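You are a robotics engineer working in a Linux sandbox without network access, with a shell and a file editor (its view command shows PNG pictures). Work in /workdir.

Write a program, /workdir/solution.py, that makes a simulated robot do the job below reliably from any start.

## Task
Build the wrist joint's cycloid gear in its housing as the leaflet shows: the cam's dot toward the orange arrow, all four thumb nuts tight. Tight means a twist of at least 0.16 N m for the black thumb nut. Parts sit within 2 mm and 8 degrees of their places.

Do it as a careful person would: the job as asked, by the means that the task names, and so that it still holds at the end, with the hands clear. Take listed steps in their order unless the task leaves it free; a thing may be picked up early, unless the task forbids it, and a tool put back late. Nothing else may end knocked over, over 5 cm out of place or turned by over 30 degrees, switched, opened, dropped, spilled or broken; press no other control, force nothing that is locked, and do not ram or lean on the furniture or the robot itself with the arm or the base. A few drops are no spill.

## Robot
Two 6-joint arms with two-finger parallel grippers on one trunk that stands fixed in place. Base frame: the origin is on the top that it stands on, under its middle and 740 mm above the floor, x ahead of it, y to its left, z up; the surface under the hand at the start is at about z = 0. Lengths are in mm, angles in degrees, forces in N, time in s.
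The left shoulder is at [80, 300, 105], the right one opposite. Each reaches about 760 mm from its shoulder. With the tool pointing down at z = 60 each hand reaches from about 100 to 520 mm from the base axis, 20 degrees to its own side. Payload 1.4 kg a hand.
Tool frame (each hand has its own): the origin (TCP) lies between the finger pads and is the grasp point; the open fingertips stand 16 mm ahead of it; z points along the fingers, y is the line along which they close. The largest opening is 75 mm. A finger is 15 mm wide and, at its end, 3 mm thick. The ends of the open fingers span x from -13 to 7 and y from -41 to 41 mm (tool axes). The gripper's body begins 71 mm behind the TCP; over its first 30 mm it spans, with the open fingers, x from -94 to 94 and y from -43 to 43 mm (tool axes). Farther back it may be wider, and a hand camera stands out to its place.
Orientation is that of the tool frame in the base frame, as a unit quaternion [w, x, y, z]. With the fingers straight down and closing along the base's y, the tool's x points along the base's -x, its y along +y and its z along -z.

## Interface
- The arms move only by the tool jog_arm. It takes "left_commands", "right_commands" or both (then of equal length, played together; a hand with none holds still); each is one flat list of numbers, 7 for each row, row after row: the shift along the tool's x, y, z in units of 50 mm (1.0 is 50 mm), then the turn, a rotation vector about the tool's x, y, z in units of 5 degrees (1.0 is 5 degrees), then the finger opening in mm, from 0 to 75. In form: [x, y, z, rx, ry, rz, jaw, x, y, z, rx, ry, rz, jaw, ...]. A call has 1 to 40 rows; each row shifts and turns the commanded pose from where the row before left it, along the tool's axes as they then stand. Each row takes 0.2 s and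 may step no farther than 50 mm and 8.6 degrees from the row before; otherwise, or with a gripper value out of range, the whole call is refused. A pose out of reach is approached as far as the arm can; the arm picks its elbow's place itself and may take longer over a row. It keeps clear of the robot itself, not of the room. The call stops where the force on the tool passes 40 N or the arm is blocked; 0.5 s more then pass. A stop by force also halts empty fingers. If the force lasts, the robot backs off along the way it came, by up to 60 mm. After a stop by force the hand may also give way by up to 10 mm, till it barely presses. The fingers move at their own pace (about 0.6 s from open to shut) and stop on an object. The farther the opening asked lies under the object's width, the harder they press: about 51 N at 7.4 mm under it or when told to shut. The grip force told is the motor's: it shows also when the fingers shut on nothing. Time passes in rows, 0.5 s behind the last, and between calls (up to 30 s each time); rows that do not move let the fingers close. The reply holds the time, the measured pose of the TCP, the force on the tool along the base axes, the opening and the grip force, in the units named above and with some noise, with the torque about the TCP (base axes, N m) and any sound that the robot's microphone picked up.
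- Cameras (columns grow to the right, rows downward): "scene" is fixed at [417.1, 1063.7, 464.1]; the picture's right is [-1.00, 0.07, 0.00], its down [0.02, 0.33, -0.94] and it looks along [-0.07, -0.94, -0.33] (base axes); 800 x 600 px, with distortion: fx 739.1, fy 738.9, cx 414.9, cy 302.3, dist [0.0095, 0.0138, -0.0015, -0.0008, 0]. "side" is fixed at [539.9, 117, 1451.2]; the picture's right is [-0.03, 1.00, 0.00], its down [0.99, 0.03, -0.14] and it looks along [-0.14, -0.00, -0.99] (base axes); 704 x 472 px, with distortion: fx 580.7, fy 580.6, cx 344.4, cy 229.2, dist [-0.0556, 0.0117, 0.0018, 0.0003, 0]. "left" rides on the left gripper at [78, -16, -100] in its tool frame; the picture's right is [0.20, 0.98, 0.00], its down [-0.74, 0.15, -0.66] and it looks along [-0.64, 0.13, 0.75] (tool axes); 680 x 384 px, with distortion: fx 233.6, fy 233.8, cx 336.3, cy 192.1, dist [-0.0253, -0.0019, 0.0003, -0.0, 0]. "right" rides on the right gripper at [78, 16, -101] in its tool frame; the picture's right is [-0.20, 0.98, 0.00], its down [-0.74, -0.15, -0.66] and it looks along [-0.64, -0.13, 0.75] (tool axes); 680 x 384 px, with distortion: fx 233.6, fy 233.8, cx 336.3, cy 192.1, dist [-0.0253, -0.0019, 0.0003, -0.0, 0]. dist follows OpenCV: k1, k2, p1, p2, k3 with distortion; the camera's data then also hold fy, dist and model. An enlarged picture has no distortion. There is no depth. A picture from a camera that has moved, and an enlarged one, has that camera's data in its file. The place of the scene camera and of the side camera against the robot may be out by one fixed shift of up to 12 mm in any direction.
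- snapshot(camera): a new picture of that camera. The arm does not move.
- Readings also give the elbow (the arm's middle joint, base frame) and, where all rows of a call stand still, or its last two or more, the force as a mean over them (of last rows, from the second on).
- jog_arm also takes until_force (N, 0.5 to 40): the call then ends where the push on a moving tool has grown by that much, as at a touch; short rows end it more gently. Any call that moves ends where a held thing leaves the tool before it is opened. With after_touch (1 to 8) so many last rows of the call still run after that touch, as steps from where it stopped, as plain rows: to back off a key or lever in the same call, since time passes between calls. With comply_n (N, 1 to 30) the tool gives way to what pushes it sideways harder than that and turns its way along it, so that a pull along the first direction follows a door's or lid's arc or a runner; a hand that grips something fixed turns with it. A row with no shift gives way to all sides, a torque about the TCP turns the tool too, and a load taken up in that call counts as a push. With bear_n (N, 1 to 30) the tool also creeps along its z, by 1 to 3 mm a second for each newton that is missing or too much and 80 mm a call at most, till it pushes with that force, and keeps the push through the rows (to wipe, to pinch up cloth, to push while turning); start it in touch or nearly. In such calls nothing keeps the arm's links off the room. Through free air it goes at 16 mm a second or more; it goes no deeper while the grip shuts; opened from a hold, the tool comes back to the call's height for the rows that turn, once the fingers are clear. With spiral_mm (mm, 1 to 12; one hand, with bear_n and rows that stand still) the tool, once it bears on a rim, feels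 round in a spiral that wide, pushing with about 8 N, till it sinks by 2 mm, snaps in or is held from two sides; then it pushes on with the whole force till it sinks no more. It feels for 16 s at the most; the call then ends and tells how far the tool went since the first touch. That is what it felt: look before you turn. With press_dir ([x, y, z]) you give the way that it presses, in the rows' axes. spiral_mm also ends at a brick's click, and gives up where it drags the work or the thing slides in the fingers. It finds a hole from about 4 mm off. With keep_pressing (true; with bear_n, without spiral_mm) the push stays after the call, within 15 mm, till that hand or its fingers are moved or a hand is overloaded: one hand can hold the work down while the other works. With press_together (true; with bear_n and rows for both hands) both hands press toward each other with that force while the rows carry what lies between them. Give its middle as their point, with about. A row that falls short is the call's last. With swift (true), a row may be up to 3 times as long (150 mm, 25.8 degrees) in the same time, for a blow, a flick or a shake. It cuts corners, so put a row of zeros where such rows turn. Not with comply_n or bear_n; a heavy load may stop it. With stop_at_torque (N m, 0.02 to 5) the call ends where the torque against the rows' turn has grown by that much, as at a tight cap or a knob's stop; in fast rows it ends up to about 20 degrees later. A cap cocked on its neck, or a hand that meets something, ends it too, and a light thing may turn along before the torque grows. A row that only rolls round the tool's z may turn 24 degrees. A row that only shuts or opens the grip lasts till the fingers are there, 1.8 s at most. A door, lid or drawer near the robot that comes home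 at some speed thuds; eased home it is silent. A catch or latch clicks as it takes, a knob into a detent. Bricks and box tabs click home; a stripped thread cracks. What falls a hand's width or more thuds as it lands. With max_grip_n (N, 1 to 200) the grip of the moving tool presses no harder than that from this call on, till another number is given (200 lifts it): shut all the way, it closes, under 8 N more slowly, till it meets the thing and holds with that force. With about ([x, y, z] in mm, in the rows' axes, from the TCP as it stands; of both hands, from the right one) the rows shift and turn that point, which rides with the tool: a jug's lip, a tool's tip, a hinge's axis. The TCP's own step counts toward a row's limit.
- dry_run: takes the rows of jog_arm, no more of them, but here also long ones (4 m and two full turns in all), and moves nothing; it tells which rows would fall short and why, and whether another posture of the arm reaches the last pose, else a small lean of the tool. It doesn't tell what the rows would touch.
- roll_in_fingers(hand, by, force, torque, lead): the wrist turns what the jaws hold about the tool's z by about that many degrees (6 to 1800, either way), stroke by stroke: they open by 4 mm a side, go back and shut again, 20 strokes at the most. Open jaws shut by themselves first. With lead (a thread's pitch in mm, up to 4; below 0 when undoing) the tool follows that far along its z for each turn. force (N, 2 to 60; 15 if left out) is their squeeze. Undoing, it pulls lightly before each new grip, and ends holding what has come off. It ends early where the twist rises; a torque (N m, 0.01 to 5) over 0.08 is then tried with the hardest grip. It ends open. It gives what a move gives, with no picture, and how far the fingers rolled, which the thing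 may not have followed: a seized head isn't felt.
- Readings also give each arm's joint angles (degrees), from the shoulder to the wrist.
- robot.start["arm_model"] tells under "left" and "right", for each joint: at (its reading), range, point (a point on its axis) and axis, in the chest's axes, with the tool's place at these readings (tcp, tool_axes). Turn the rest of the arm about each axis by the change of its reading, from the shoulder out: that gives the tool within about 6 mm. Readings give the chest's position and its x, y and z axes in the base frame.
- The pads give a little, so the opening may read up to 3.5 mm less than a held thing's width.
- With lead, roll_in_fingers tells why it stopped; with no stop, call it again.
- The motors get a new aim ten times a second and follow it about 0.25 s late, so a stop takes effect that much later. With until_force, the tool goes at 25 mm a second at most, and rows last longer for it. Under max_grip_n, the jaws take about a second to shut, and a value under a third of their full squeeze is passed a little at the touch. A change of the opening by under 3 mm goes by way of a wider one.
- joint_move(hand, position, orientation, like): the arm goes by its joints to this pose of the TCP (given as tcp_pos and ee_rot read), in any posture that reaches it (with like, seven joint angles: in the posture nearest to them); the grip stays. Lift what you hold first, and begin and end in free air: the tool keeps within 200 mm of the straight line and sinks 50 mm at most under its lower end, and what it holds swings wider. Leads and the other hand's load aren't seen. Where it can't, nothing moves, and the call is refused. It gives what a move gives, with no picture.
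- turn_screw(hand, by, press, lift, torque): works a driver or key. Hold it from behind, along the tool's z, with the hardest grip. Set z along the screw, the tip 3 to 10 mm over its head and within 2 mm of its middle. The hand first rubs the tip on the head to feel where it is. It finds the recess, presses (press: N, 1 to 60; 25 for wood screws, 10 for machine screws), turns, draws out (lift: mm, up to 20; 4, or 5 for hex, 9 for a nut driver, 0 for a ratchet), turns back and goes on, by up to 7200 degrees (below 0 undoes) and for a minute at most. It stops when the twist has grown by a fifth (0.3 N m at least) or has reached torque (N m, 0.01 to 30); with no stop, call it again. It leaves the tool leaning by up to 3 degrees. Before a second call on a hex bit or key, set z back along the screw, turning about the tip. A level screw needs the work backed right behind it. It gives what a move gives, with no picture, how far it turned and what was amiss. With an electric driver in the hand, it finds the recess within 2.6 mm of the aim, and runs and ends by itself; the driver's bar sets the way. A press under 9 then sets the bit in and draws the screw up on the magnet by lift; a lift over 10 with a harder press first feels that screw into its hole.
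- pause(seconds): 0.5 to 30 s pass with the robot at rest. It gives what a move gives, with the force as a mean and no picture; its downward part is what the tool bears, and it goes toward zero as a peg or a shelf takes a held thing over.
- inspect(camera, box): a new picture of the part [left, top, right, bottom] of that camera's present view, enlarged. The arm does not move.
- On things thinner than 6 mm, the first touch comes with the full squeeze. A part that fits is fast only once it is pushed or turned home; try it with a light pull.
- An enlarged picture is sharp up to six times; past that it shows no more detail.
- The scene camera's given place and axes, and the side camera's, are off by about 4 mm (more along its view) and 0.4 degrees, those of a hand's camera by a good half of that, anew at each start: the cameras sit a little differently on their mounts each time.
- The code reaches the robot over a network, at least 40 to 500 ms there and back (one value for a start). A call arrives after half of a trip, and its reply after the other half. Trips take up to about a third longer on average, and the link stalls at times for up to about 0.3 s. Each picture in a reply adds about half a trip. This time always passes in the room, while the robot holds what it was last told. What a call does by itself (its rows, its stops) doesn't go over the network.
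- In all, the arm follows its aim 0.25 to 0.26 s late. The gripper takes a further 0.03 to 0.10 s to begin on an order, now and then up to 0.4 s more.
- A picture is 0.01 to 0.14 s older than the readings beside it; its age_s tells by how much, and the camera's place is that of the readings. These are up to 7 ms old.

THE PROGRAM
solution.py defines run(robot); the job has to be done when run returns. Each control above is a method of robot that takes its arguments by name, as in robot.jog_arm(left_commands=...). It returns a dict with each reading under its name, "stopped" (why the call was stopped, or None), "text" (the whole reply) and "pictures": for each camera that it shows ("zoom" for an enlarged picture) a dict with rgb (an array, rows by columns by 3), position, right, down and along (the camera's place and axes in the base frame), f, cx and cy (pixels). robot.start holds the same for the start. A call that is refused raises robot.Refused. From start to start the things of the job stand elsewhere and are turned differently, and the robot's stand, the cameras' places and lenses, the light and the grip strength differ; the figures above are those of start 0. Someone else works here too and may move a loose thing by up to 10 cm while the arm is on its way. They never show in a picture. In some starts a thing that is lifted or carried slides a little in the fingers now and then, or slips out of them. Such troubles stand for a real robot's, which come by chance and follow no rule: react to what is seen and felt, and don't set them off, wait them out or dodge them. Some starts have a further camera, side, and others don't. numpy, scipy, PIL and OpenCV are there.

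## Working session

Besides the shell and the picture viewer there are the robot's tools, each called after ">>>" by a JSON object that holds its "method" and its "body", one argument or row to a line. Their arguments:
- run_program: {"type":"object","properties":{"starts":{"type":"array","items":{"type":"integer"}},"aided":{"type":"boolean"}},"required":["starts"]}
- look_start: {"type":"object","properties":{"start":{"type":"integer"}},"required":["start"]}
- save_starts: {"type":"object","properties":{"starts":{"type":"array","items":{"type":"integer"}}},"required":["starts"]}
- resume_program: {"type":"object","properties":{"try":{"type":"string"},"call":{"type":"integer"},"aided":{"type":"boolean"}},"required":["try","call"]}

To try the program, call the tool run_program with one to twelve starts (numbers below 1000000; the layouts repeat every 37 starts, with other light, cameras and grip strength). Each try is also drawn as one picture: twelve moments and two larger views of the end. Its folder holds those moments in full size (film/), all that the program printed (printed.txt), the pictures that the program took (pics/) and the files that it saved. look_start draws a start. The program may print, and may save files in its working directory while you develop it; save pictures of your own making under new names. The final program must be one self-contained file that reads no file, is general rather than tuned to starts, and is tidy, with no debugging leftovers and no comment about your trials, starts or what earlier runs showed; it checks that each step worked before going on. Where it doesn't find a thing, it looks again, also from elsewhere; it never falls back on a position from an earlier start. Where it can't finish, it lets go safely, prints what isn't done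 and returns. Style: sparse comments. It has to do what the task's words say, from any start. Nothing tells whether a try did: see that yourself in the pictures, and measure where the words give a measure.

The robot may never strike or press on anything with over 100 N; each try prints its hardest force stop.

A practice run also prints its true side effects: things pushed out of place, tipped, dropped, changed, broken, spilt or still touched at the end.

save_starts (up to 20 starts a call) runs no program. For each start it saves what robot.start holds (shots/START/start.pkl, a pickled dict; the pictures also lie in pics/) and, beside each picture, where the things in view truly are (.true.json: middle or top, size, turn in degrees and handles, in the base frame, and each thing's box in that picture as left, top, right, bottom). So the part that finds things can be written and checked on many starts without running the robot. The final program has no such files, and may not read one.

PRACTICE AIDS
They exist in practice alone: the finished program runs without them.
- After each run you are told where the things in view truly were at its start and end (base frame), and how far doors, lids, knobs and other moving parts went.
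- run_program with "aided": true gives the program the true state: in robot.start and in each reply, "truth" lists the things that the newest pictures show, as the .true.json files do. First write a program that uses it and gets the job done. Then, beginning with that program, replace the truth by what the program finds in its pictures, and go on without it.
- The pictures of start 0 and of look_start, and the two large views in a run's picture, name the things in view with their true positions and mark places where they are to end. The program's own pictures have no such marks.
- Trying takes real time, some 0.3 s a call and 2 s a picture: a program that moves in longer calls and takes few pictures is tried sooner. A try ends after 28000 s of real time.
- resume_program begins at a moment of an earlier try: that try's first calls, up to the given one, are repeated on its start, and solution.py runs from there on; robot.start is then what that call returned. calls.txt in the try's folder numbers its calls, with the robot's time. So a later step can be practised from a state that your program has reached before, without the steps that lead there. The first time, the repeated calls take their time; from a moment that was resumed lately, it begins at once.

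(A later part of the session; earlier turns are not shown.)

```bash
cd /workdir; cat mod/10_geometry.py mod/15_dev.py mod/40_body.py mod/45_arm.py
```

```text
"""Builds the cycloid gear: cam, rollers, disc, flange, bearing, cover and four thumb nuts.

The arms are calibrated on the housing with their own cameras. Every part is found by colour, measured
by fitting its edges, checked in the fingers, set in with a light push and looked at again afterwards.
Lengths are in mm and angles in radians; poses are 4 x 4 matrices.
"""
from contextlib import suppress
from dataclasses import dataclass
from itertools import product

import cv2
import numpy as np
from scipy.linalg import block_diag
from scipy.sparse.csgraph import dijkstra
from scipy.spatial.transform import Rotation

DEG = np.pi / 180
UP = np.array([0.0, 0.0, 1.0])
norm = np.linalg.norm


class Trouble(Exception):
    """A step did not work out."""


# ---------------------------------------------------------------- geometry

def spin(axis, angle):
    angle = np.asarray(angle, float)
    i, j = (axis + 1) % 3, (axis + 2) % 3
    T = np.zeros(angle.shape + (4, 4))
    T[..., axis, axis] = T[..., 3, 3] = 1
    T[..., i, i] = T[..., j, j] = np.cos(angle)
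    T[..., j, i] = np.sin(angle)
    T[..., i, j] = -np.sin(angle)
    return T


def shift(x=0.0, y=0.0, z=0.0):
    x, y, z = np.broadcast_arrays(x, y, z)
    T = np.zeros(x.shape + (4, 4)) + np.eye(4)
    T[..., 0, 3], T[..., 1, 3], T[..., 2, 3] = x, y, z
    return T


def upright(x, y, z, yaw=0.0):
    return shift(x, y, z) @ spin(2, yaw)


def inv(T):
    out = np.zeros_like(T)
    out[..., :3, :3] = np.swapaxes(T[..., :3, :3], -1, -2)
    out[..., :3, 3] = -np.einsum("...ij,...j->...i", out[..., :3, :3], T[..., :3, 3])
    out[..., 3, 3] = 1
    return out


def apply(T, points):
    return np.asarray(points, float) @ T[:3, :3].T + T[:3, 3]


def motion(step):
    """The pose for a rotation vector and a shift."""
    T = shift(*step[3:6])
    T[:3, :3] = cv2.Rodrigues(np.array(step[:3], float))[0]
    return T


def step_of(T):
    return np.r_[Rotation.from_matrix(T[:3, :3]).as_rotvec(), T[:3, 3]]


def unit(v):
    return v / (norm(v, axis=-1, keepdims=True) + 1e-12)


def wrap(angle, period=2 * np.pi):
    return (angle + period / 2) % period - period / 2


def yaw_of(T):
    return np.arctan2(T[..., 1, 0] - T[..., 0, 1], T[..., 0, 0] + T[..., 1, 1])


def tilt_of(T):
    return np.arccos(np.clip(T[..., 2, 2], -1, 1))


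def levelled(pose):
    return upright(*pose[:3, 3], yaw_of(pose))


def polar(radius, angle):
    return np.stack([radius * np.cos(angle), radius * np.sin(angle)], -1)


def ring_of(count, radius, first=0.0):
    return polar(radius, first + np.arange(count) * 2 * np.pi / count)


import time as _t, pickle as _p, os as _os, zlib as _z  #dev
np.set_printoptions(precision=2, suppress=True, linewidth=250)  #dev
_T0 = _t.process_time(); _NOW = [0.0]; _N = [0]  #dev
def log(*a):  #dev
    with open("log.txt", "a") as f: print("%6.1f %4.0f" % (_NOW[0], _t.process_time() - _T0), *[round(float(x), 2) if isinstance(x, (float, np.floating)) else x for x in a], file=f)  #dev
def rec(**d):  #dev
    with open("rec.pkl", "ab") as f: _p.dump(dict(d, t=_NOW[0]), f)  #dev
def odd(reply):  #dev
    _NOW[0] = reply["time"]  #dev
    for l in reply["text"].split("\n"):  #dev
        if l.split(":")[0].replace("left_", "").replace("right_", "") not in ("time", "tcp_pos", "ee_rot", "force", "torque", "grip_width", "gripper_force", "joint angles", "elbow", "chest position", "chest axes", "mean force", "stops so far") and "joints allow" not in l: log("  !", l[:260])  #dev
def _save(s, name):  #dev
    _p.dump((s.__dict__ | {"arms": None, "room": None}, [dict(a.__dict__, robot=None, reply=None, load=None, lens=None) for a in s.arms], dict(housing=s.room.housing, leaflet=s.room.leaflet), [(t.kind.name, t.pose, t.seat) for t in s.room.things]), open(name + ".state", "wb")); log("STATE", name)  #dev
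def _name(shape): return next((k.name for k in KINDS if k.shape is shape), "housing" if shape is HOUSING else "closed" if shape is CLOSED_HOUSING else None)  #dev
def show(name, picture, *items):  #dev
    im = (255 * (picture.rgb[:, :, ::-1] / 255.0) ** 0.8).astype("u1").copy(); _N[0] += 1  #dev
    for it, col in zip(items, [(0, 0, 255), (0, 255, 0), (255, 0, 255)] * 9):  #dev
        for u in outline(picture, *it)[1]: cv2.circle(im, tuple(int(x) for x in u * 16), 14, col, -1, cv2.LINE_AA, 4)  #dev
    it = items[0] if items else (None, None)  #dev
    rec(what="show", n=_N[0], name=name, key=_z.crc32(picture.rgb[::8, ::8].tobytes()), place=picture.place, kind=_name(it[0]), pose=it[1], others=[(_name(s), p) for s, p in (it[2] if len(it) > 2 else []) if _name(s)], jaw=getattr(picture, "jaw", None), mount=picture.hand and picture.hand[1])  #dev
    cv2.imwrite("ov_%03d_%s.jpg" % (_N[0], name.replace(" ", "_")), im, [1, 80]); return _N[0]  #dev
# ---------------------------------------------------------------- the robot's body

LINKS = [(2, (0, 0, 0)), (1, (20, 0, 105)), (1, (0, 0, 264)), (1, (-60, 0, 245)), (0, (0, 0, 74)), (2, (0, 0, 35.3))]
FLANGE_TO_TCP = (44, 0, 131)
LOWEST = np.array([-140, -80, 12, -87, -70, -116]) * DEG
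HIGHEST = np.array([140, 115, 170, 87, 70, 116]) * DEG
READY = np.array([0, -35, 100, 85, 0, 0]) * DEG
# A finger at steps along the tool's z: how far it flares toward -x and how thick it is.
FINGER = [(16, -5.5, 3), (9, -11, 4), (2, -16.5, 5.5), (-9, -25, 7.5), (-20, -35, 11), (-31, -45, 16), (-43, -61, 21),
          (-55, -94, 27)]


def frames(q, base):
    """The poses of the six links and of the tool, stacked on the third axis from the end."""
    T, out = shift(*base), []
    for k, (axis, offset) in enumerate(LINKS):
        T = T @ shift(*offset) @ spin(axis, q[..., k])
        out.append(T)
    return np.stack(out + [T @ shift(*FLANGE_TO_TCP)], -3)


def solve(T, base):
    """The joint angles for tool poses, with the elbow up; NaN where out of reach."""
    wrist = (T @ shift(-44, 0, -166.3))[..., :3, 3] - base
    turn = np.arctan2(wrist[..., 1], wrist[..., 0])
    M = spin(2, -turn) @ T
    swing = np.arcsin(np.clip(-M[..., 1, 2], -1, 1))
    pitch = np.arctan2(M[..., 0, 2], M[..., 2, 2]) % (2 * np.pi)
    roll = yaw_of(spin(0, -swing) @ spin(1, -pitch) @ M)
    out, up = norm(wrist[..., :2], axis=-1) - 20 - 74 * np.sin(pitch), wrist[..., 2] - 105 - 74 * np.cos(pitch)
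    upper, fore = 264.0, np.hypot(245, 60)
    cosine = (out ** 2 + up ** 2 - upper ** 2 - fore ** 2) / (2 * upper * fore)
    bend = np.arccos(np.where(abs(cosine) <= 1, cosine, np.nan))
    shoulder = np.arctan2(out, up) - np.arctan2(fore * np.sin(bend), upper + fore * np.cos(bend))
    elbow = bend + np.arctan2(60, 245)
    return np.stack([turn, shoulder, elbow, pitch - shoulder - elbow, swing, roll], -1)


def body_balls(side, jaw):
    """Balls that fill the arm: rows of link number, centre and radius."""
    balls = [(1, 0, 0, z, 44) for z in (130, 195, 264)] + [(2, -45, 0, 50, 46)]
    balls += [(2, -60, 0, z, 42) for z in (105, 150, 200, 245)]
    balls += [(3, 0, 0, 35, 38), (3, -55, 0, 74, 45), (4, 0, 0, 0, 40), (4, 0, 0, 35, 36)]
    balls += [(6, -44, 0, -105, 36), (6, -80, 0, -102, 20), (6, 86, -18 * side, -109, 19)]
    balls += [(6, x, -side * (x + 40) / 8, -112, 10) for x in (0, 20, 40, 60)]
    balls += [(6, x, y, -80, 18) for x in (-80, -42, -5) for y in (-30, 30)]
    for z, flare, thick in FINGER:
        radius = thick / 2
        for x in np.linspace(flare + radius, 7 - radius, 4):
            balls += [(6, x, way * (jaw / 2 + radius), min(z, 16 - radius), radius) for way in (-1, 1)]
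    return np.array(balls, float)


def hand_shape(jaw):
    """What the hand hides from its own camera, in the tool's frame."""
    shape = Shape()
    shape.blocks.append(box_planes([-96, -jaw / 2 - 40, -92], [13, jaw / 2 + 40, -60]))
    for (z0, x0, t0), (z1, x1, t1) in zip([FINGER[k] for k in (0, 3, 5)], [FINGER[k] for k in (3, 5, 7)]):
        for way in (-1, 1):
            flare, back = unit(np.array([z1 - z0, 0, x0 - x1])), unit(np.array([0, way * (z0 - z1), t1 - t0]))
            shape.blocks.append(np.array([
                [1, 0, 0, -8], [0, 0, 1, -z0 - 1], [0, 0, -1, z1 - 6], [0, -way, 0, jaw / 2 - 0.3],
                [*flare, -flare @ (x0, 0, z0) - 1], [*back, -back @ (0, way * (jaw / 2 + t0), z0) - 1]]))
    return shape


def fingertip_shape():
    """The outlines of the wide open fingertips, in the tool's frame."""
    shape = Shape()
    for way in (-1, 1):
        for a, b in (((6.5, 40.3, 14), (6.5, 44.1, -7)), ((-5.5, 37.8, 14), (-26.4, 38.8, -7)),
                     ((5, 37.5, 13.8), (-3, 37.5, 13.8)), ((6.7, 38.1, 13.8), (6.7, 40.2, 13.8))):
            shape.line(np.multiply(a, (1, way, 1)), np.multiply(b, (1, way, 1)), 1.2)
    return shape


def distance_to(shape, points):
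    """How far points in a shape's frame are from its solids; less than the truth near a block's corners."""
    nearest = np.full(len(points), np.inf)
    for x, y, radius, bottom, top in shape.posts:
        out = np.hypot(points[:, 0] - x, points[:, 1] - y) - radius
        over = np.maximum(bottom - points[:, 2], points[:, 2] - top)
        nearest = np.minimum(nearest, np.hypot(out.clip(0), over.clip(0)) + np.maximum(out, over).clip(None, 0))
    for planes in shape.blocks:
        nearest = np.minimum(nearest, (points @ planes[:, :3].T + planes[:, 3]).max(1))
    return nearest


def leaflet_shape():
    """The leaflet on its stand; the origin is the middle of its lower edge."""
    shape = Shape()
    slope = np.array([0, np.sin(30 * DEG), np.cos(30 * DEG)])
    corners = [np.array([x, 0, 3]) + slope * up for x, up in ((-210, 0), (210, 0), (210, 297), (-210, 297))]
    for k in range(4):
        shape.line(corners[k - 1], corners[k], 8.0)
    shape.blocks.append(np.r_[box_planes([-209, 0, -5], [209, 175, 258]), [[0, -slope[2], slope[1], -1.0]]])
    return shape


def solid(posts=(), boxes=()):
    shape = Shape()
    shape.posts, shape.blocks = list(posts), [box_planes(*box) for box in boxes]
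    return shape


FINGERTIPS = fingertip_shape()
LEAFLET = leaflet_shape()
LEAFLET_PLACE = shift(0, 145, -PLATE_HEIGHT)
WALL = solid(boxes=[([-2000, 362, -100], [2000, 900, 2000])])
POLE = [(solid([(0, 0, 54, 0, 50), (0, 0, 44, 0, 115)]), np.eye(4)),
        (solid([(0, 0, 26, 0, 900)]), shift(-4, 0, 100) @ spin(1, -18.6 * DEG))]
ARM_FOOT = solid([(0, 0, 44, 0, 60), (5, 0, 56, 55, 150)], [([-38, -103, -5], [38, 103, 4])])
HOUSING_FOOT = solid(boxes=[([-58, -58, -56], [58, 58, -49]), ([-77, -12, -56], [77, 12, -45])])
PLATE_MARGIN = solid(boxes=[([-67, -67, -13], [67, 67, -1])])
HOUSING_BULK = solid([(0, 0, 46, 0, 27)] + [(*stud, 8, 0, 52) for stud in STUDS], [([-64, -64, -56], [64, 64, 1])])


# ---------------------------------------------------------------- one arm

class Arm:
    """Joint angles are those of the motors; poses are true ones, by way of the calibration."""

    # Doubts about the joints' zeros, the foot's place and the camera's seat.
    DOUBT = np.r_[np.array([3, 2, 3, 4, 4, 3]) * DEG, 12, 12, 12, [0.3 * DEG] * 3, 2.3, 2.3, 3.5]

    def __init__(self, robot, name):
        self.robot, self.name, self.side = robot, name, 1 if name == "left" else -1
        self.foot = np.array([60.0, 300.0 * self.side, 0.0])
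        self.read(robot.start)
        self.lens = Picture(robot.start["pictures"][name])
        self.told_mount = inv(self.told) @ self.lens.told
        self.aim, self.jaw = self.told, 75.0
        self.error = np.zeros(15)
        self.sightings, self.fingertips = [], None
        self.certainty = np.eye(15)
        self.load = self.hold = self.first_hold = None
        self.tone = None
        self.drags = [0.06]  # twists that the joints' friction showed while a nut ran free
        self.rest = np.array([-10 * self.side, -20, 65, 85, 0, 0]) * DEG

    def read(self, reply):
        w, x, y, z = reply[self.name + "_ee_rot"]
        self.told = shift(*reply[self.name + "_tcp_pos"])
        self.told[:3, :3] = Rotation.from_quat([x, y, z, w]).as_matrix()
        angles = np.array(reply[self.name + "_joint angles"], float) * DEG
        rough = (angles[[0, 1, 3, 4, 5, 6]] - [0, 0, 0, 0, np.pi / 2, 0]) * np.where([1, 0, 0, 0, 1, 1], -self.side, 1)
        exact = solve(self.told, self.foot)
        self.q = exact if abs(exact - rough).max() < 0.5 * DEG else rough
        self.width = float(reply[self.name + "_grip_width"])
        self.force = np.array(reply[self.name + "_force"], float)
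        self.torque = np.array(reply[self.name + "_torque"], float)
        self.reply = reply  #dev

    def frames(self, q, error=None):
        error = self.error if error is None else error
        return frames(q + error[:6], self.foot + error[6:9])

    def tool(self, q=None):
        return self.frames(self.q if q is None else q)[..., 6, :, :]

    def mount(self, error=None):
        return self.told_mount @ motion((self.error if error is None else error)[9:])

    def camera(self, q=None, error=None):
        return self.frames(self.q if q is None else q, error)[..., 6, :, :] @ self.mount(error)

    def true_foot(self):
        """Where the foot stands, given that the TCP is read about right in front of it."""
        return self.tool(READY)[:3, 3] - frames(READY, np.zeros(3))[6, :3, 3]

    def true_joints(self, q):
        return solve(self.tool(q), self.true_foot())

    def joints(self, T, spare=0.0):
        """The joint angles for tool poses; NaN where one is out of reach or nearer than spare to a limit."""
        q = solve(T, self.foot + self.error[6:9]) - self.error[:6]
        elbow = np.minimum(q[..., 2], solve(T, self.true_foot())[..., 2])
        with np.errstate(invalid="ignore"):
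            fine = ((q > LOWEST + spare) & (q < HIGHEST - spare)).all(-1) & (elbow > 20 * DEG + 3 * spare)
        return np.where(fine[..., None], q, np.nan)

    def strain(self, q):
        """Grows from zero as the elbow nears straight or the wrist nears the foot's axis; there readings mislead."""
        elbow = np.minimum(q[..., 2], np.nan_to_num(self.true_joints(q)[..., 2]))
        wrist = self.frames(q)[..., 4, :2, 3]
        out = np.minimum(norm(wrist - self.true_foot()[:2], axis=-1), norm(wrist - self.foot[:2], axis=-1))
        return np.maximum((56 * DEG - elbow) / (12 * DEG), (110 - out) / 35).clip(0)

    def aimed(self):
        q = solve(self.aim, self.foot)
        return self.q if np.isnan(q).any() else q

    def held_pose(self):
        return self.tool() @ self.hold

    def cargo(self):
        return (self.load.kind.shape, self.hold) if self.load else None

    def holds(self):
        return self.width > self.jaw + 3.3

    def calibrate(self, housing):
        """Fits the arm's errors to all that its camera has seen of the housing and the fingertips."""
        q = np.array([s[0] for s in self.sightings])
        seen = np.array([s[1] for s in self.sightings])
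        whiten = np.array([s[2] for s in self.sightings])

        def misfit(error):
            gaps = inv(housing) @ self.camera(q, error) @ seen
            steps = np.c_[Rotation.from_matrix(gaps[:, :3, :3]).as_rotvec(), gaps[:, :3, 3]]
            rest = [error / self.DOUBT]
            if self.fingertips is not None:
                rest.append(apply(self.mount(error), self.fingertips) / 0.25)
            return np.r_[np.einsum("nij,nj->ni", whiten, steps).ravel(), np.concatenate(rest)]

        for round_ in range(5):
            gaps = misfit(self.error)
            J = np.array([misfit(self.error + step * 1e-4) - gaps for step in np.diag(self.DOUBT)]).T / 1e-4
            weight = np.ones(len(gaps))
            if round_ > 1:
                weight[:6 * len(q)] = np.repeat(1 / (1 + (gaps[:6 * len(q)].reshape(-1, 6) ** 2).sum(1) / 20), 6)
            self.certainty = J.T @ (J * weight[:, None])
            self.error = self.error - self.DOUBT * np.linalg.solve(self.certainty, J.T @ (weight * gaps))
        self.chi = norm(gaps[:6 * len(q)].reshape(-1, 6), axis=1)  #dev

    def learn(self, fit, housing):
        """Takes in a sighting of the housing from where the arm stands."""
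        seen = inv(self.camera()) @ fit.pose
        lever = apply(inv(fit.pose), self.frames(self.q)[4, :3, 3])
        sway = np.r_[np.eye(3), np.cross(lever, np.eye(3)).T] * 0.08 * DEG
        doubt = np.linalg.inv(fit.information + 1e-6 * np.eye(6)) + sway @ sway.T + np.diag([0, 0, 0, 0.1, 0.1, 0.1])
        self.sightings.append((self.q, seen, np.linalg.inv(np.linalg.cholesky(doubt))))
        self.calibrate(housing)

    # ---- pictures

    def picture(self, reply, name):
        picture = Picture(reply["pictures"][name])
        told = picture.told @ inv(self.told_mount)
        q = solve(told, self.foot)
        if abs(q - self.q).max() < 3 * DEG:
            self.told, self.q = told, q
        picture.place = self.camera()
        picture.hand = (hand_shape(self.width - 1.2 * bool(self.load)), inv(self.mount()))
        picture.jaw = self.width - 1.2 * bool(self.load)  #dev
        return picture

    def snapshot(self):
        return self.picture(self.robot.snapshot(camera=self.name), self.name)

    def zoom(self, points):
        """An enlarged picture that takes in these points."""
        size = np.array([self.lens.width, self.lens.height])
        uv = self.lens.pixels(apply(inv(self.camera()), points)).clip(0, size)
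        half = size * np.clip((np.ptp(uv, axis=0) / size).max(), 1 / 6, 1) / 2
        middle = np.clip((uv.min(0) + uv.max(0)) / 2, half, size - half)
        box = np.rint(np.r_[middle - half, middle + half]).astype(int).tolist()
        return self.picture(self.robot.inspect(camera=self.name, box=box), "zoom")

    # ---- moves

    def rows(self, path):
        """The rows that lead the commanded pose through these joint angles, and where they end."""
        poses = np.r_[[self.aim], frames(np.array(path), self.foot)[:, 6]]
        steps = np.array([step_of(T) for T in inv(poses[:-1]) @ poses[1:]])
        rows = np.c_[steps[:, 3:] / 50, steps[:, :3] / DEG / 5, np.full(len(steps), self.jaw)]
        return rows.ravel().tolist(), poses[-1]

    def play(self, path):
        """Runs through joint angles, a row for each."""
        for first in range(0, len(path), 40):
            rows, end = self.rows(path[first:first + 40])
            _before = (self.aimed(), self.q)  #dev
            try:
                reply = self.robot.jog_arm(**{self.name + "_commands": rows})
            except self.robot.Refused as refusal:
                raise Trouble(f"a move was refused: {refusal}")
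            self.read(reply)
            self.aim = end
            odd(reply); rec(what="move", arm=self.name, before=_before, path=np.array(path[first:first + 40]), q=self.q, force=self.force, torque=self.torque, load=self.load and self.load.kind.name, jaw=self.jaw, width=self.width)  #dev
            if reply["stopped"] or "out of reach" in reply["text"]:
                self.aim_anew(reply)
                raise Trouble(f"the {self.name} arm was stopped: {reply['stopped'] or 'out of reach'}")

    def aim_anew(self, reply):
        """After a call was cut short, sets the commanded pose to a known one."""
        self.aim = self.told
        wanted = shift(z=3) @ self.told
        try:
            self.read(self.robot.joint_move(hand=self.name, position=wanted[:3, 3].tolist(),
                                            orientation=np.roll(Rotation.from_matrix(wanted[:3, :3]).as_quat(), 1).tolist(),
                                            like=list(reply[self.name + "_joint angles"])))
            self.aim = wanted
            odd(self.reply); log("ANEW", (self.aimed() - self.q) / DEG)  #dev
        except self.robot.Refused as refusal:
            print(f"the {self.name} arm stays as it is: {refusal}")

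    def trim_aim(self):
        """In free air, takes up any sideways drift between the commanded pose and the one reckoned."""
        self.aim = shift(*0.5 * (self.told - self.aim)[:2, 3]) @ self.aim

    def paced(self, corners, pace):
        """Joint angles along straight joint moves, at most pace mm a row, with a soft start and end."""
        fine = np.vstack([corners[:1]] + [np.linspace(a, b, 3 + int(abs(b - a).max() / DEG))[1:]
                                          for a, b in zip(corners, corners[1:])])
        T = frames(fine, self.foot)[:, 6]
        turned = Rotation.from_matrix((inv(T[:-1]) @ T[1:])[:, :3, :3]).magnitude()
        cost = np.maximum(norm(np.diff(T[:, :3, 3], axis=0), axis=1), turned / DEG * 5.6) / pace
        # The readings' error may change only slowly, or the true joints fall behind.
        cost = np.fmax(cost, abs(np.diff(self.true_joints(fine) - fine, axis=0)).max(1) / (0.7 * DEG))
        cost = np.maximum(cost, abs(np.diff(fine[:, 2])) / (2 * DEG) * (self.strain(fine)[1:] - 0.7))
        cost = np.r_[0, np.cumsum(cost + 1e-9)]
        for count in range(1, 999):
            strides = np.minimum(np.minimum(np.arange(count), np.arange(count)[::-1]) * 0.35 + 0.35, 1)
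            if strides.sum() >= cost[-1]:
                break
        marks = np.cumsum(strides) / strides.sum() * cost[-1]
        return np.array([np.interp(marks, cost, column) for column in fine.T]).T

    def move(self, corners, pace=45.0):
        self.play(self.paced(np.vstack([self.aimed(), corners]), pace))

    def steer(self, goal, pace=14.0, lead=0.0):
        """Aims the tool straight at a pose."""
        start = self.tool()
        step = step_of(inv(start) @ goal)
        path = self.joints(np.array([start @ motion(step * t) for t in np.linspace(0, 1, 7)[1:]]))
        if np.isnan(path[-1]).any():
            raise Trouble(f"the {self.name} arm cannot reach there")
        self.move(np.clip(path[~np.isnan(path[:, 0])] + lead, LOWEST - DEG, HIGHEST + DEG), pace)
        log("    steer", (goal - start)[:3, 3], "->", (self.tool() - goal)[:3, 3], "lag", (self.aimed() - self.q) / DEG, self.force)  #dev

    def nudge(self, goal, pace=14.0):
        """Steers with the aim as far ahead as the joints now lag."""
        self.steer(goal, pace, np.clip(self.aimed() - self.q, -2 * DEG, 2 * DEG))

    def settle(self, goal, within=0.5, point=(0, 0, 8)):
        """Nudges the aim till the readings put a point of the tool where the goal has it."""
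        wanted = self.joints(goal)
        for _ in range(3):
            miss = apply(goal, point) - apply(self.tool(), point)
            if norm(miss * (1, 1, 0.6)) < within or np.isnan(wanted).any():
                return
            self.move([np.clip(self.aimed() + 0.8 * (wanted - self.q), LOWEST - DEG, HIGHEST + DEG)])
            log("    settle", miss, "->", apply(goal, point) - apply(self.tool(), point))  #dev

    def grip(self, opening):
        self.jaw = float(np.clip(opening, 0, 75))
        self.play([self.aimed()])
```

```bash
cd /workdir; cat mod/60_room.py mod/75_plan.py
```

```text
# ---------------------------------------------------------------- what stands where

class Room:
    def __init__(self, arms):
        self.arms = arms
        self.housing = None
        self.leaflet = None
        self.things = []

    def loose(self, kind=None):
        held = [arm.load for arm in self.arms]
        return [t for t in self.things if t.seat is None and t not in held and kind in (None, t.kind)]

    def built(self, kind=None):
        return [t for t in self.things if t.seat is not None and kind in (None, t.kind)]

    def balls(self, arm, q, jaw, load=None):
        """The centres and radii of an arm's balls, with those of a (shape, hold) in its fingers."""
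        balls = body_balls(arm.side, jaw)
        if load:
            points = apply(load[1], load[0].samples[::5, :3])
            balls = np.r_[balls, np.c_[np.full(len(points), 6), points, np.ones(len(points))]]
        links = arm.frames(q)[:, :, :3]
        centres = np.empty((len(q), len(balls), 3))
        for link in range(1, 7):
            own = balls[:, 0] == link
            centres[:, own] = balls[own, 1:4] @ links[:, link, :, :3].swapaxes(1, 2) + links[:, link, None, :, 3]
        return centres, balls[:, 4], balls[:, 0]

    def arm_bulk(self, arm, links=range(7)):
        centres, radii, link = self.balls(arm, arm.q[None], arm.width)
        return solid([(x, y, r, z - r, z + r) for (x, y, z), r, k in zip(centres[0], radii, link)
                      if r > 9 and k in links])

    def fixtures(self):
        """The solids that stay put, each with its pose and the berth to give it."""
        found = [(shape, pose, 10) for shape, pose in POLE]
        found += [(ARM_FOOT, shift(*arm.true_foot()[:2]), 4) for arm in self.arms]
        if self.housing is not None:
            found += [(WALL, self.housing, 5), (HOUSING_FOOT, self.housing, 0)]
            unseen = [self.housing @ LEAFLET_PLACE @ shift(x, -10) for x in (-70, 70)]
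            found += [(LEAFLET, pose, 1) for pose in (unseen if self.leaflet is None else [self.leaflet])]
        return found

    def screens(self, arm, but=None, near=None, parts=True):
        """What may hide a thing from an arm's camera, besides its own hand; near a point, only what stands there."""
        found = [(shape, pose) for shape, pose, _ in self.fixtures()]
        if near is None:
            found += [(self.arm_bulk(other, range(3 if other is arm else 7)), np.eye(4)) for other in self.arms]
        found += [(t.kind.shape, t.pose) for t in self.things if parts and t is not but and t is not arm.load
                  and (near is None or norm(t.middle() - near) < 150 + t.kind.radius)]
        if arm.load and arm.load is not but:
            found.append((arm.load.kind.shape, arm.held_pose()))
        if self.housing is not None and but is not HOUSING:
            found += [(HOUSING, self.housing), (PLATE_MARGIN, self.housing)]
        return found

    def clearance(self, arm, q, jaw, load=None, enough=60.0):
        """How far the arm keeps from everything, for each row of joint angles; the other arm is at rest."""
        centres, radii, link = self.balls(arm, np.atleast_2d(q), jaw, load)
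        gaps = np.minimum(centres[..., 2] - radii, enough)
        solids = [(shape, pose, berth, None) for shape, pose, berth in self.fixtures()]
        solids += [(t.kind.shape, t.pose, 0, t.kind.radius + t.kind.height) for t in self.things if t is not arm.load]
        if self.housing is not None:
            solids.append((HOUSING, self.housing, 0, 105))
        for shape, pose, berth, bound in solids:
            if bound:
                near = norm(centres - pose[:3, 3], axis=-1) - radii - bound < gaps.min(1, keepdims=True)
            else:
                near = np.broadcast_to(radii > 3 if shape is WALL else link > 1, gaps.shape)
            rows, columns = np.nonzero(near)
            if len(rows):
                away = distance_to(shape, apply(inv(pose), centres[near])) - radii[columns] - berth
                gaps[near] = np.minimum(gaps[near], away)
        big = radii > 7
        other = self.arms[arm is self.arms[0]]
        there, sizes, _ = self.balls(other, other.rest[None], 75)
        for mine, theirs, size, berth in ((big, there[:, sizes > 7], sizes[sizes > 7], 20),
                                          (big & (link == 6), centres[:, link < 3], radii[link < 3], 0)):
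            apart = norm(centres[:, mine, None] - theirs[:, None], axis=-1) - radii[mine, None] - size - berth
            gaps[:, mine] = np.minimum(gaps[:, mine], apart.min(-1))
        return gaps.min(1)

    def route(self, arm, goal, berth, rng):
        """Corners of a short way in joint space that keeps a berth, less only near its ends."""
        load, jaw = arm.cargo(), max(arm.jaw, arm.width)
        ends = np.array([arm.aimed(), goal])
        end_gaps = self.clearance(arm, ends, jaw, load)
        end_tools = arm.tool(ends)
        weights = np.array([1, 1, 0.8, 0.7, 0.6, 0.5])

        def free(q):
            away = norm(arm.tool(q)[:, None, :3, 3] - end_tools[:, :3, 3], axis=-1)
            needed = np.minimum(berth, (end_gaps - 1 - 0.15 * end_gaps.clip(0) + 0.08 * away).min(1))
            return self.clearance(arm, q, jaw, load, enough=berth + 1) >= needed

        def passable(a, b):
            return free(np.linspace(a, b, 3 + int(norm((b - a) * weights) / DEG / 1.2))).all()

        if passable(*ends):
            return ends[1:]
        raised = np.vstack([arm.joints(shift(z=rise) @ end_tools @ spin(1, -lean * DEG))
                            for rise, lean in ((30, 0), (60, 0), (60, 12), (110, 15), (170, 30))])
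        nodes = np.r_[ends, raised[~np.isnan(raised[:, 0])]]
        checked = {}
        for spread in (0.1, 0.25, 0.5):
            blend = rng.random((40, 1))
            extra = ends[0] + blend * (ends[1] - ends[0])
            extra[:, 1:4] += rng.random((40, 1)) * (READY[1:4] - extra[:, 1:4])
            extra = np.clip(extra + rng.normal(0, spread, extra.shape), LOWEST, HIGHEST)
            extra = extra[(arm.strain(extra) < 0.5) & (extra[:, 1:4].sum(1) < 3.6)]
            nodes = np.r_[nodes, extra[free(extra)]]
            lengths = norm((nodes[:, None] - nodes) * weights, axis=-1) + 0.05
            for _ in range(60):
                for edge, good in checked.items():
                    if not good:
                        lengths[edge] = lengths[edge[::-1]] = np.inf
                before = dijkstra(lengths, indices=1, return_predecessors=True)[1]
                if before[0] < 0:
                    break
                way = [0]
                while way[-1] != 1:
                    way.append(before[way[-1]])
                for edge in zip(way, way[1:]):
                    if edge not in checked:
                        checked[edge] = passable(*nodes[list(edge)])
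                    if not checked[edge]:
                        break
                else:
                    return nodes[way[1:]]
        raise Trouble(f"no free way for the {arm.name} arm")


# ---------------------------------------------------------------- choosing grasps

PITCHES = np.array([-24, -12, 0, 10, 18, 26, 34, 42, 50]) * DEG
ALL_PITCHES = np.arange(-36, 53, 4) * DEG
HOVER = 42.0
SPARE_OPENING = 10.0


def grasp(tip, pitch, turn, offset=0.0):
    """The tool's pose in a level frame under a part, with the lowest corner of the fingertips at the height tip."""
    height = tip + 5 * np.cos(pitch) + 6.5 * abs(np.sin(pitch))
    return spin(2, turn) @ shift(offset, 0, height) @ spin(1, np.pi - pitch) @ shift(-0.5, 0, -11)


def stands(pose):
    return tilt_of(pose) < 30 * DEG


def footing(kind, pose):
    """The frame in which the grasps on a part are given."""
    if stands(pose):
        return pose
    heading = np.arctan2(pose[1, 2], pose[0, 2]) if tilt_of(pose) < 165 * DEG else 0.0
    return upright(*kind.waist(pose)[:2], kind.lowest(pose), heading)


def grasps(kind, pitches=PITCHES, offsets=(0,), tips=None):
    """Rows of grasps that go evenly round a standing part, and how ill each suits for setting it in."""
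    count = {DISC: 7, FLANGE: 35}.get(kind, 36)
    turns = np.arange(count) * 2 * np.pi / count
    # The disc is taken by two of its pins, as its rim has to go between the rollers.
    sides = ((0, DISC_PINS[1, 0]), (np.pi, -DISC_PINS[1, 0])) if kind is DISC else ((0, 0),)
    options, unsuited = [], []
    for (rank, tip), pitch, offset, (first, ahead) in product(enumerate(tips or kind.tips), pitches, offsets, sides):
        options.append(grasp(tip, pitch, first + turns, ahead + offset))
        # With a corner of the cover toward it, the camera still sees two edges of the housing.
        blinded = 2 * np.cos(2 * turns) ** 2 * (kind is COVER)
        unsuited.append(0.8 * rank + abs(offset) + ((pitch / DEG - (20 if kind is COVER else 10)) / 18) ** 2 + blinded)
    return np.array(options), np.array(unsuited)


def makeshift_grasps(kind, pose, rough=False):
    """Grasps for moving a part about, and how ill each suits for standing it up; rough ones come from any side."""
    if stands(pose):
        options, unsuited = grasps(kind, ALL_PITCHES, (0, -3, 3), (*kind.tips, kind.height - 5.5))
        return options, 0.3 * unsuited
    tip = max(2.5, kind.waist(pose)[2] - kind.lowest(pose) - 7)
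    turns = np.arange(0, 360, 15 if rough or tilt_of(pose) > 165 * DEG else 180) * DEG
    options = np.array([grasp(tip + rise, pitch, turns) for rise in (0, 3) for pitch in ALL_PITCHES])
    high = np.repeat([0, 1.5], len(ALL_PITCHES))[:, None]
    if rough:
        return options, high + 2 * np.sin(2 * turns) ** 2
    holds = inv(footing(kind, pose) @ options) @ pose
    left = np.min([tilt_of(grasp(0, pitch, 0) @ holds) for pitch in ALL_PITCHES[1:-1]], 0)
    return options, high + (left - left.min()) / (5 * DEG)


def backed_off(tools, distance):
    """Tool poses drawn back, halfway between upward and along the fingers."""
    return shift(*np.moveaxis(unit(UP - tools[..., :3, 2]) * distance, -1, 0)) @ tools


def alike(costs, kind):
    """For each grasp, the least cost among those that the part's symmetry makes the same."""
    count = costs.shape[-1]
    folds = kind.folds or count
    return np.tile(costs.reshape(*costs.shape[:-1], folds, count // folds).min(-2), folds)


@dataclass
class Plan:
    cost: float = np.inf
    arm: Arm = None
    thing: Thing = None
    grasp: np.ndarray = None
    direct: bool = False
    spare: float = SPARE_OPENING
    rough: bool = False


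def cheapest(*plans):
    return min(plans, key=lambda plan: plan.cost, default=Plan())


class Planner(Scout):
    def effort(self, arm, path, jaw):
        """What it costs to lead the tool along path (stages by poses)."""
        q = arm.joints(path.reshape(len(path), -1, 4, 4), 2.5 * DEG)
        cost = np.full(q.shape[1], np.inf)
        rows = np.nonzero(~np.isnan(q).any((0, 2)))[0]
        if len(rows):
            rows = rows[self.room.clearance(arm, q[0, rows], jaw, enough=2) > 0.8]
        if len(rows):
            q = q[:, rows]
            gap = np.min([self.room.clearance(arm, stage, jaw, enough=9) for stage in q[1:]], 0)
            spare = np.minimum(q - LOWEST, HIGHEST - q).min((0, 2))
            cost[rows] = (np.where(gap > 1.5, (6 / gap.clip(1.5) - 1).clip(0) * 1.5, np.inf)
                          + (q[0, :, 4] / (35 * DEG)) ** 2 + 0.4 * (q[0, :, 5] / (90 * DEG)) ** 2
                          + (1 - spare / (8 * DEG)).clip(0) + 1.5 * arm.strain(q[0]) ** 2)
        return cost.reshape(path.shape[1:-2])

    def table_effort(self, arm, tools, jaw):
        """The cost of coming down to these poses and leaving them; more where the housing blocks the view."""
        path = np.array([backed_off(tools, distance) for distance in (0, 5, 20, HOVER)])
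        back = inv(self.room.housing)
        eyes, tips = (path[-1] @ arm.mount())[..., :3, 3], (tools @ shift(z=14))[..., :3, 3]
        sight = apply(back, np.linspace(tips, eyes, 14)[1:].reshape(-1, 3))
        blind = (distance_to(HOUSING_BULK, sight) < 0).reshape(13, *tools.shape[:-2]).any(0)
        return self.effort(arm, path, jaw) + 3.5 * blind

    def take_effort(self, thing, options, spare):
        tools, jaw = footing(thing.kind, thing.pose) @ options, thing.kind.width + spare
        if thing.on_table():
            return np.array([self.table_effort(arm, tools, jaw) for arm in self.arms])
        return np.array([self.seat_effort(arm, tools, jaw, HOVER) for arm in self.arms])

    def seat_effort(self, arm, tools, jaw, rise):
        return self.effort(arm, np.array([shift(z=z) @ tools for z in (0, 4, rise / 3, rise * 2 / 3, rise)]), jaw)

    def free_spots(self, arm, thing, count):
        """Places of the table, seen to be bare, where a part may be put down within easy reach."""
        room = self.room
        gaps = np.full(len(self.cells), 45.0)
        solids = [f[:2] for f in room.fixtures()] + [(t.kind.shape, t.pose) for t in room.loose() if t is not thing]
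        for shape, pose in solids:
            gaps = np.minimum(gaps, distance_to(shape, apply(inv(pose), self.cells + 3 * UP)) - thing.kind.radius)
        beside = distance_to(HOUSING_BULK, apply(inv(room.housing), self.cells + 3 * UP)) - thing.kind.radius
        gaps = np.minimum(gaps, beside - 25)
        home = min(self.arms, key=lambda other: norm(other.foot - room.housing[:3, 3]))
        score = gaps / 12 - norm(self.cells - thing.middle(), axis=1) / 250
        score -= ((norm(self.cells - home.foot, axis=1) - 330) / 150) ** 2
        score -= ((norm(self.cells - arm.foot, axis=1) - 400) / 220) ** 2
        score[~self.bare | (gaps < 10) | (self.cells[:, 0] < 60)] = -np.inf
        spots = []
        while len(spots) < count and np.isfinite(score.max()):
            spots.append(self.cells[score.argmax()])
            score[norm(self.cells - spots[-1], axis=1) < 70] = -np.inf
        return spots

    def best_of(self, thing, options, costs, direct=False, spare=SPARE_OPENING, rough=False):
        costs = costs + thing.misses * self.rng.uniform(0, 3, costs.shape)
        arm, row, column = np.unravel_index(costs.argmin(), costs.shape)
        return Plan(costs.min(), self.arms[arm], thing, options[row, column], direct, spare, rough)

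    def plan_move(self, thing):
        """The best way to take a part up so as to put it down elsewhere on the table."""
        plan = Plan()
        if stands(thing.pose):
            options, unsuited = grasps(thing.kind)
            plan = self.best_of(thing, options, self.take_effort(thing, options, SPARE_OPENING) + 0.2 * unsuited)
        options, unsuited = makeshift_grasps(thing.kind, thing.pose)
        for spare, extra in ((SPARE_OPENING, 1), (6, 4)):
            if plan.cost > extra + 5:
                costs = self.take_effort(thing, options, spare) + unsuited + extra
                plan = cheapest(plan, self.best_of(thing, options, costs, spare=spare))
        if plan.cost > 9 and not stands(thing.pose) and thing.kind.radius < 20:
            options, unsuited = makeshift_grasps(thing.kind, thing.pose, True)
            costs = self.take_effort(thing, options, 12) + unsuited + 8 + 3 * thing.moves
            plan = cheapest(plan, self.best_of(thing, options, costs, spare=12, rough=True))
        return plan

    def plan(self, thing, seat):
        """The best way to bring a part to its seat: at once, or by way of another place on the table."""
        kind = thing.kind
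        options, unsuited = grasps(kind)
        target = self.room.housing @ kind.seats[seat]
        fit = np.array([self.seat_effort(arm, target @ options, kind.width + 5, hover_height(kind, seat))
                        + (norm(arm.foot - target[:3, 3]) / 450) ** 3 for arm in self.arms])
        fit = alike(fit, kind) + unsuited
        plan, detour = Plan(), fit.min() + 3.5 + 3 * thing.moves
        if stands(thing.pose):
            plan = self.best_of(thing, options, self.take_effort(thing, options, SPARE_OPENING) + fit, True)
        if plan.cost > detour:
            move = self.plan_move(thing)
            move.cost += detour
            plan = cheapest(plan, move)
        return plan


def hover_height(kind, seat):
    """How far over its seat a part is clear of all that stands on the housing."""
    return (BEARING.mouth if kind in (BEARING, COVER, NUT) else STUD_TOP) + 9 - kind.seats[seat][2, 3]
```

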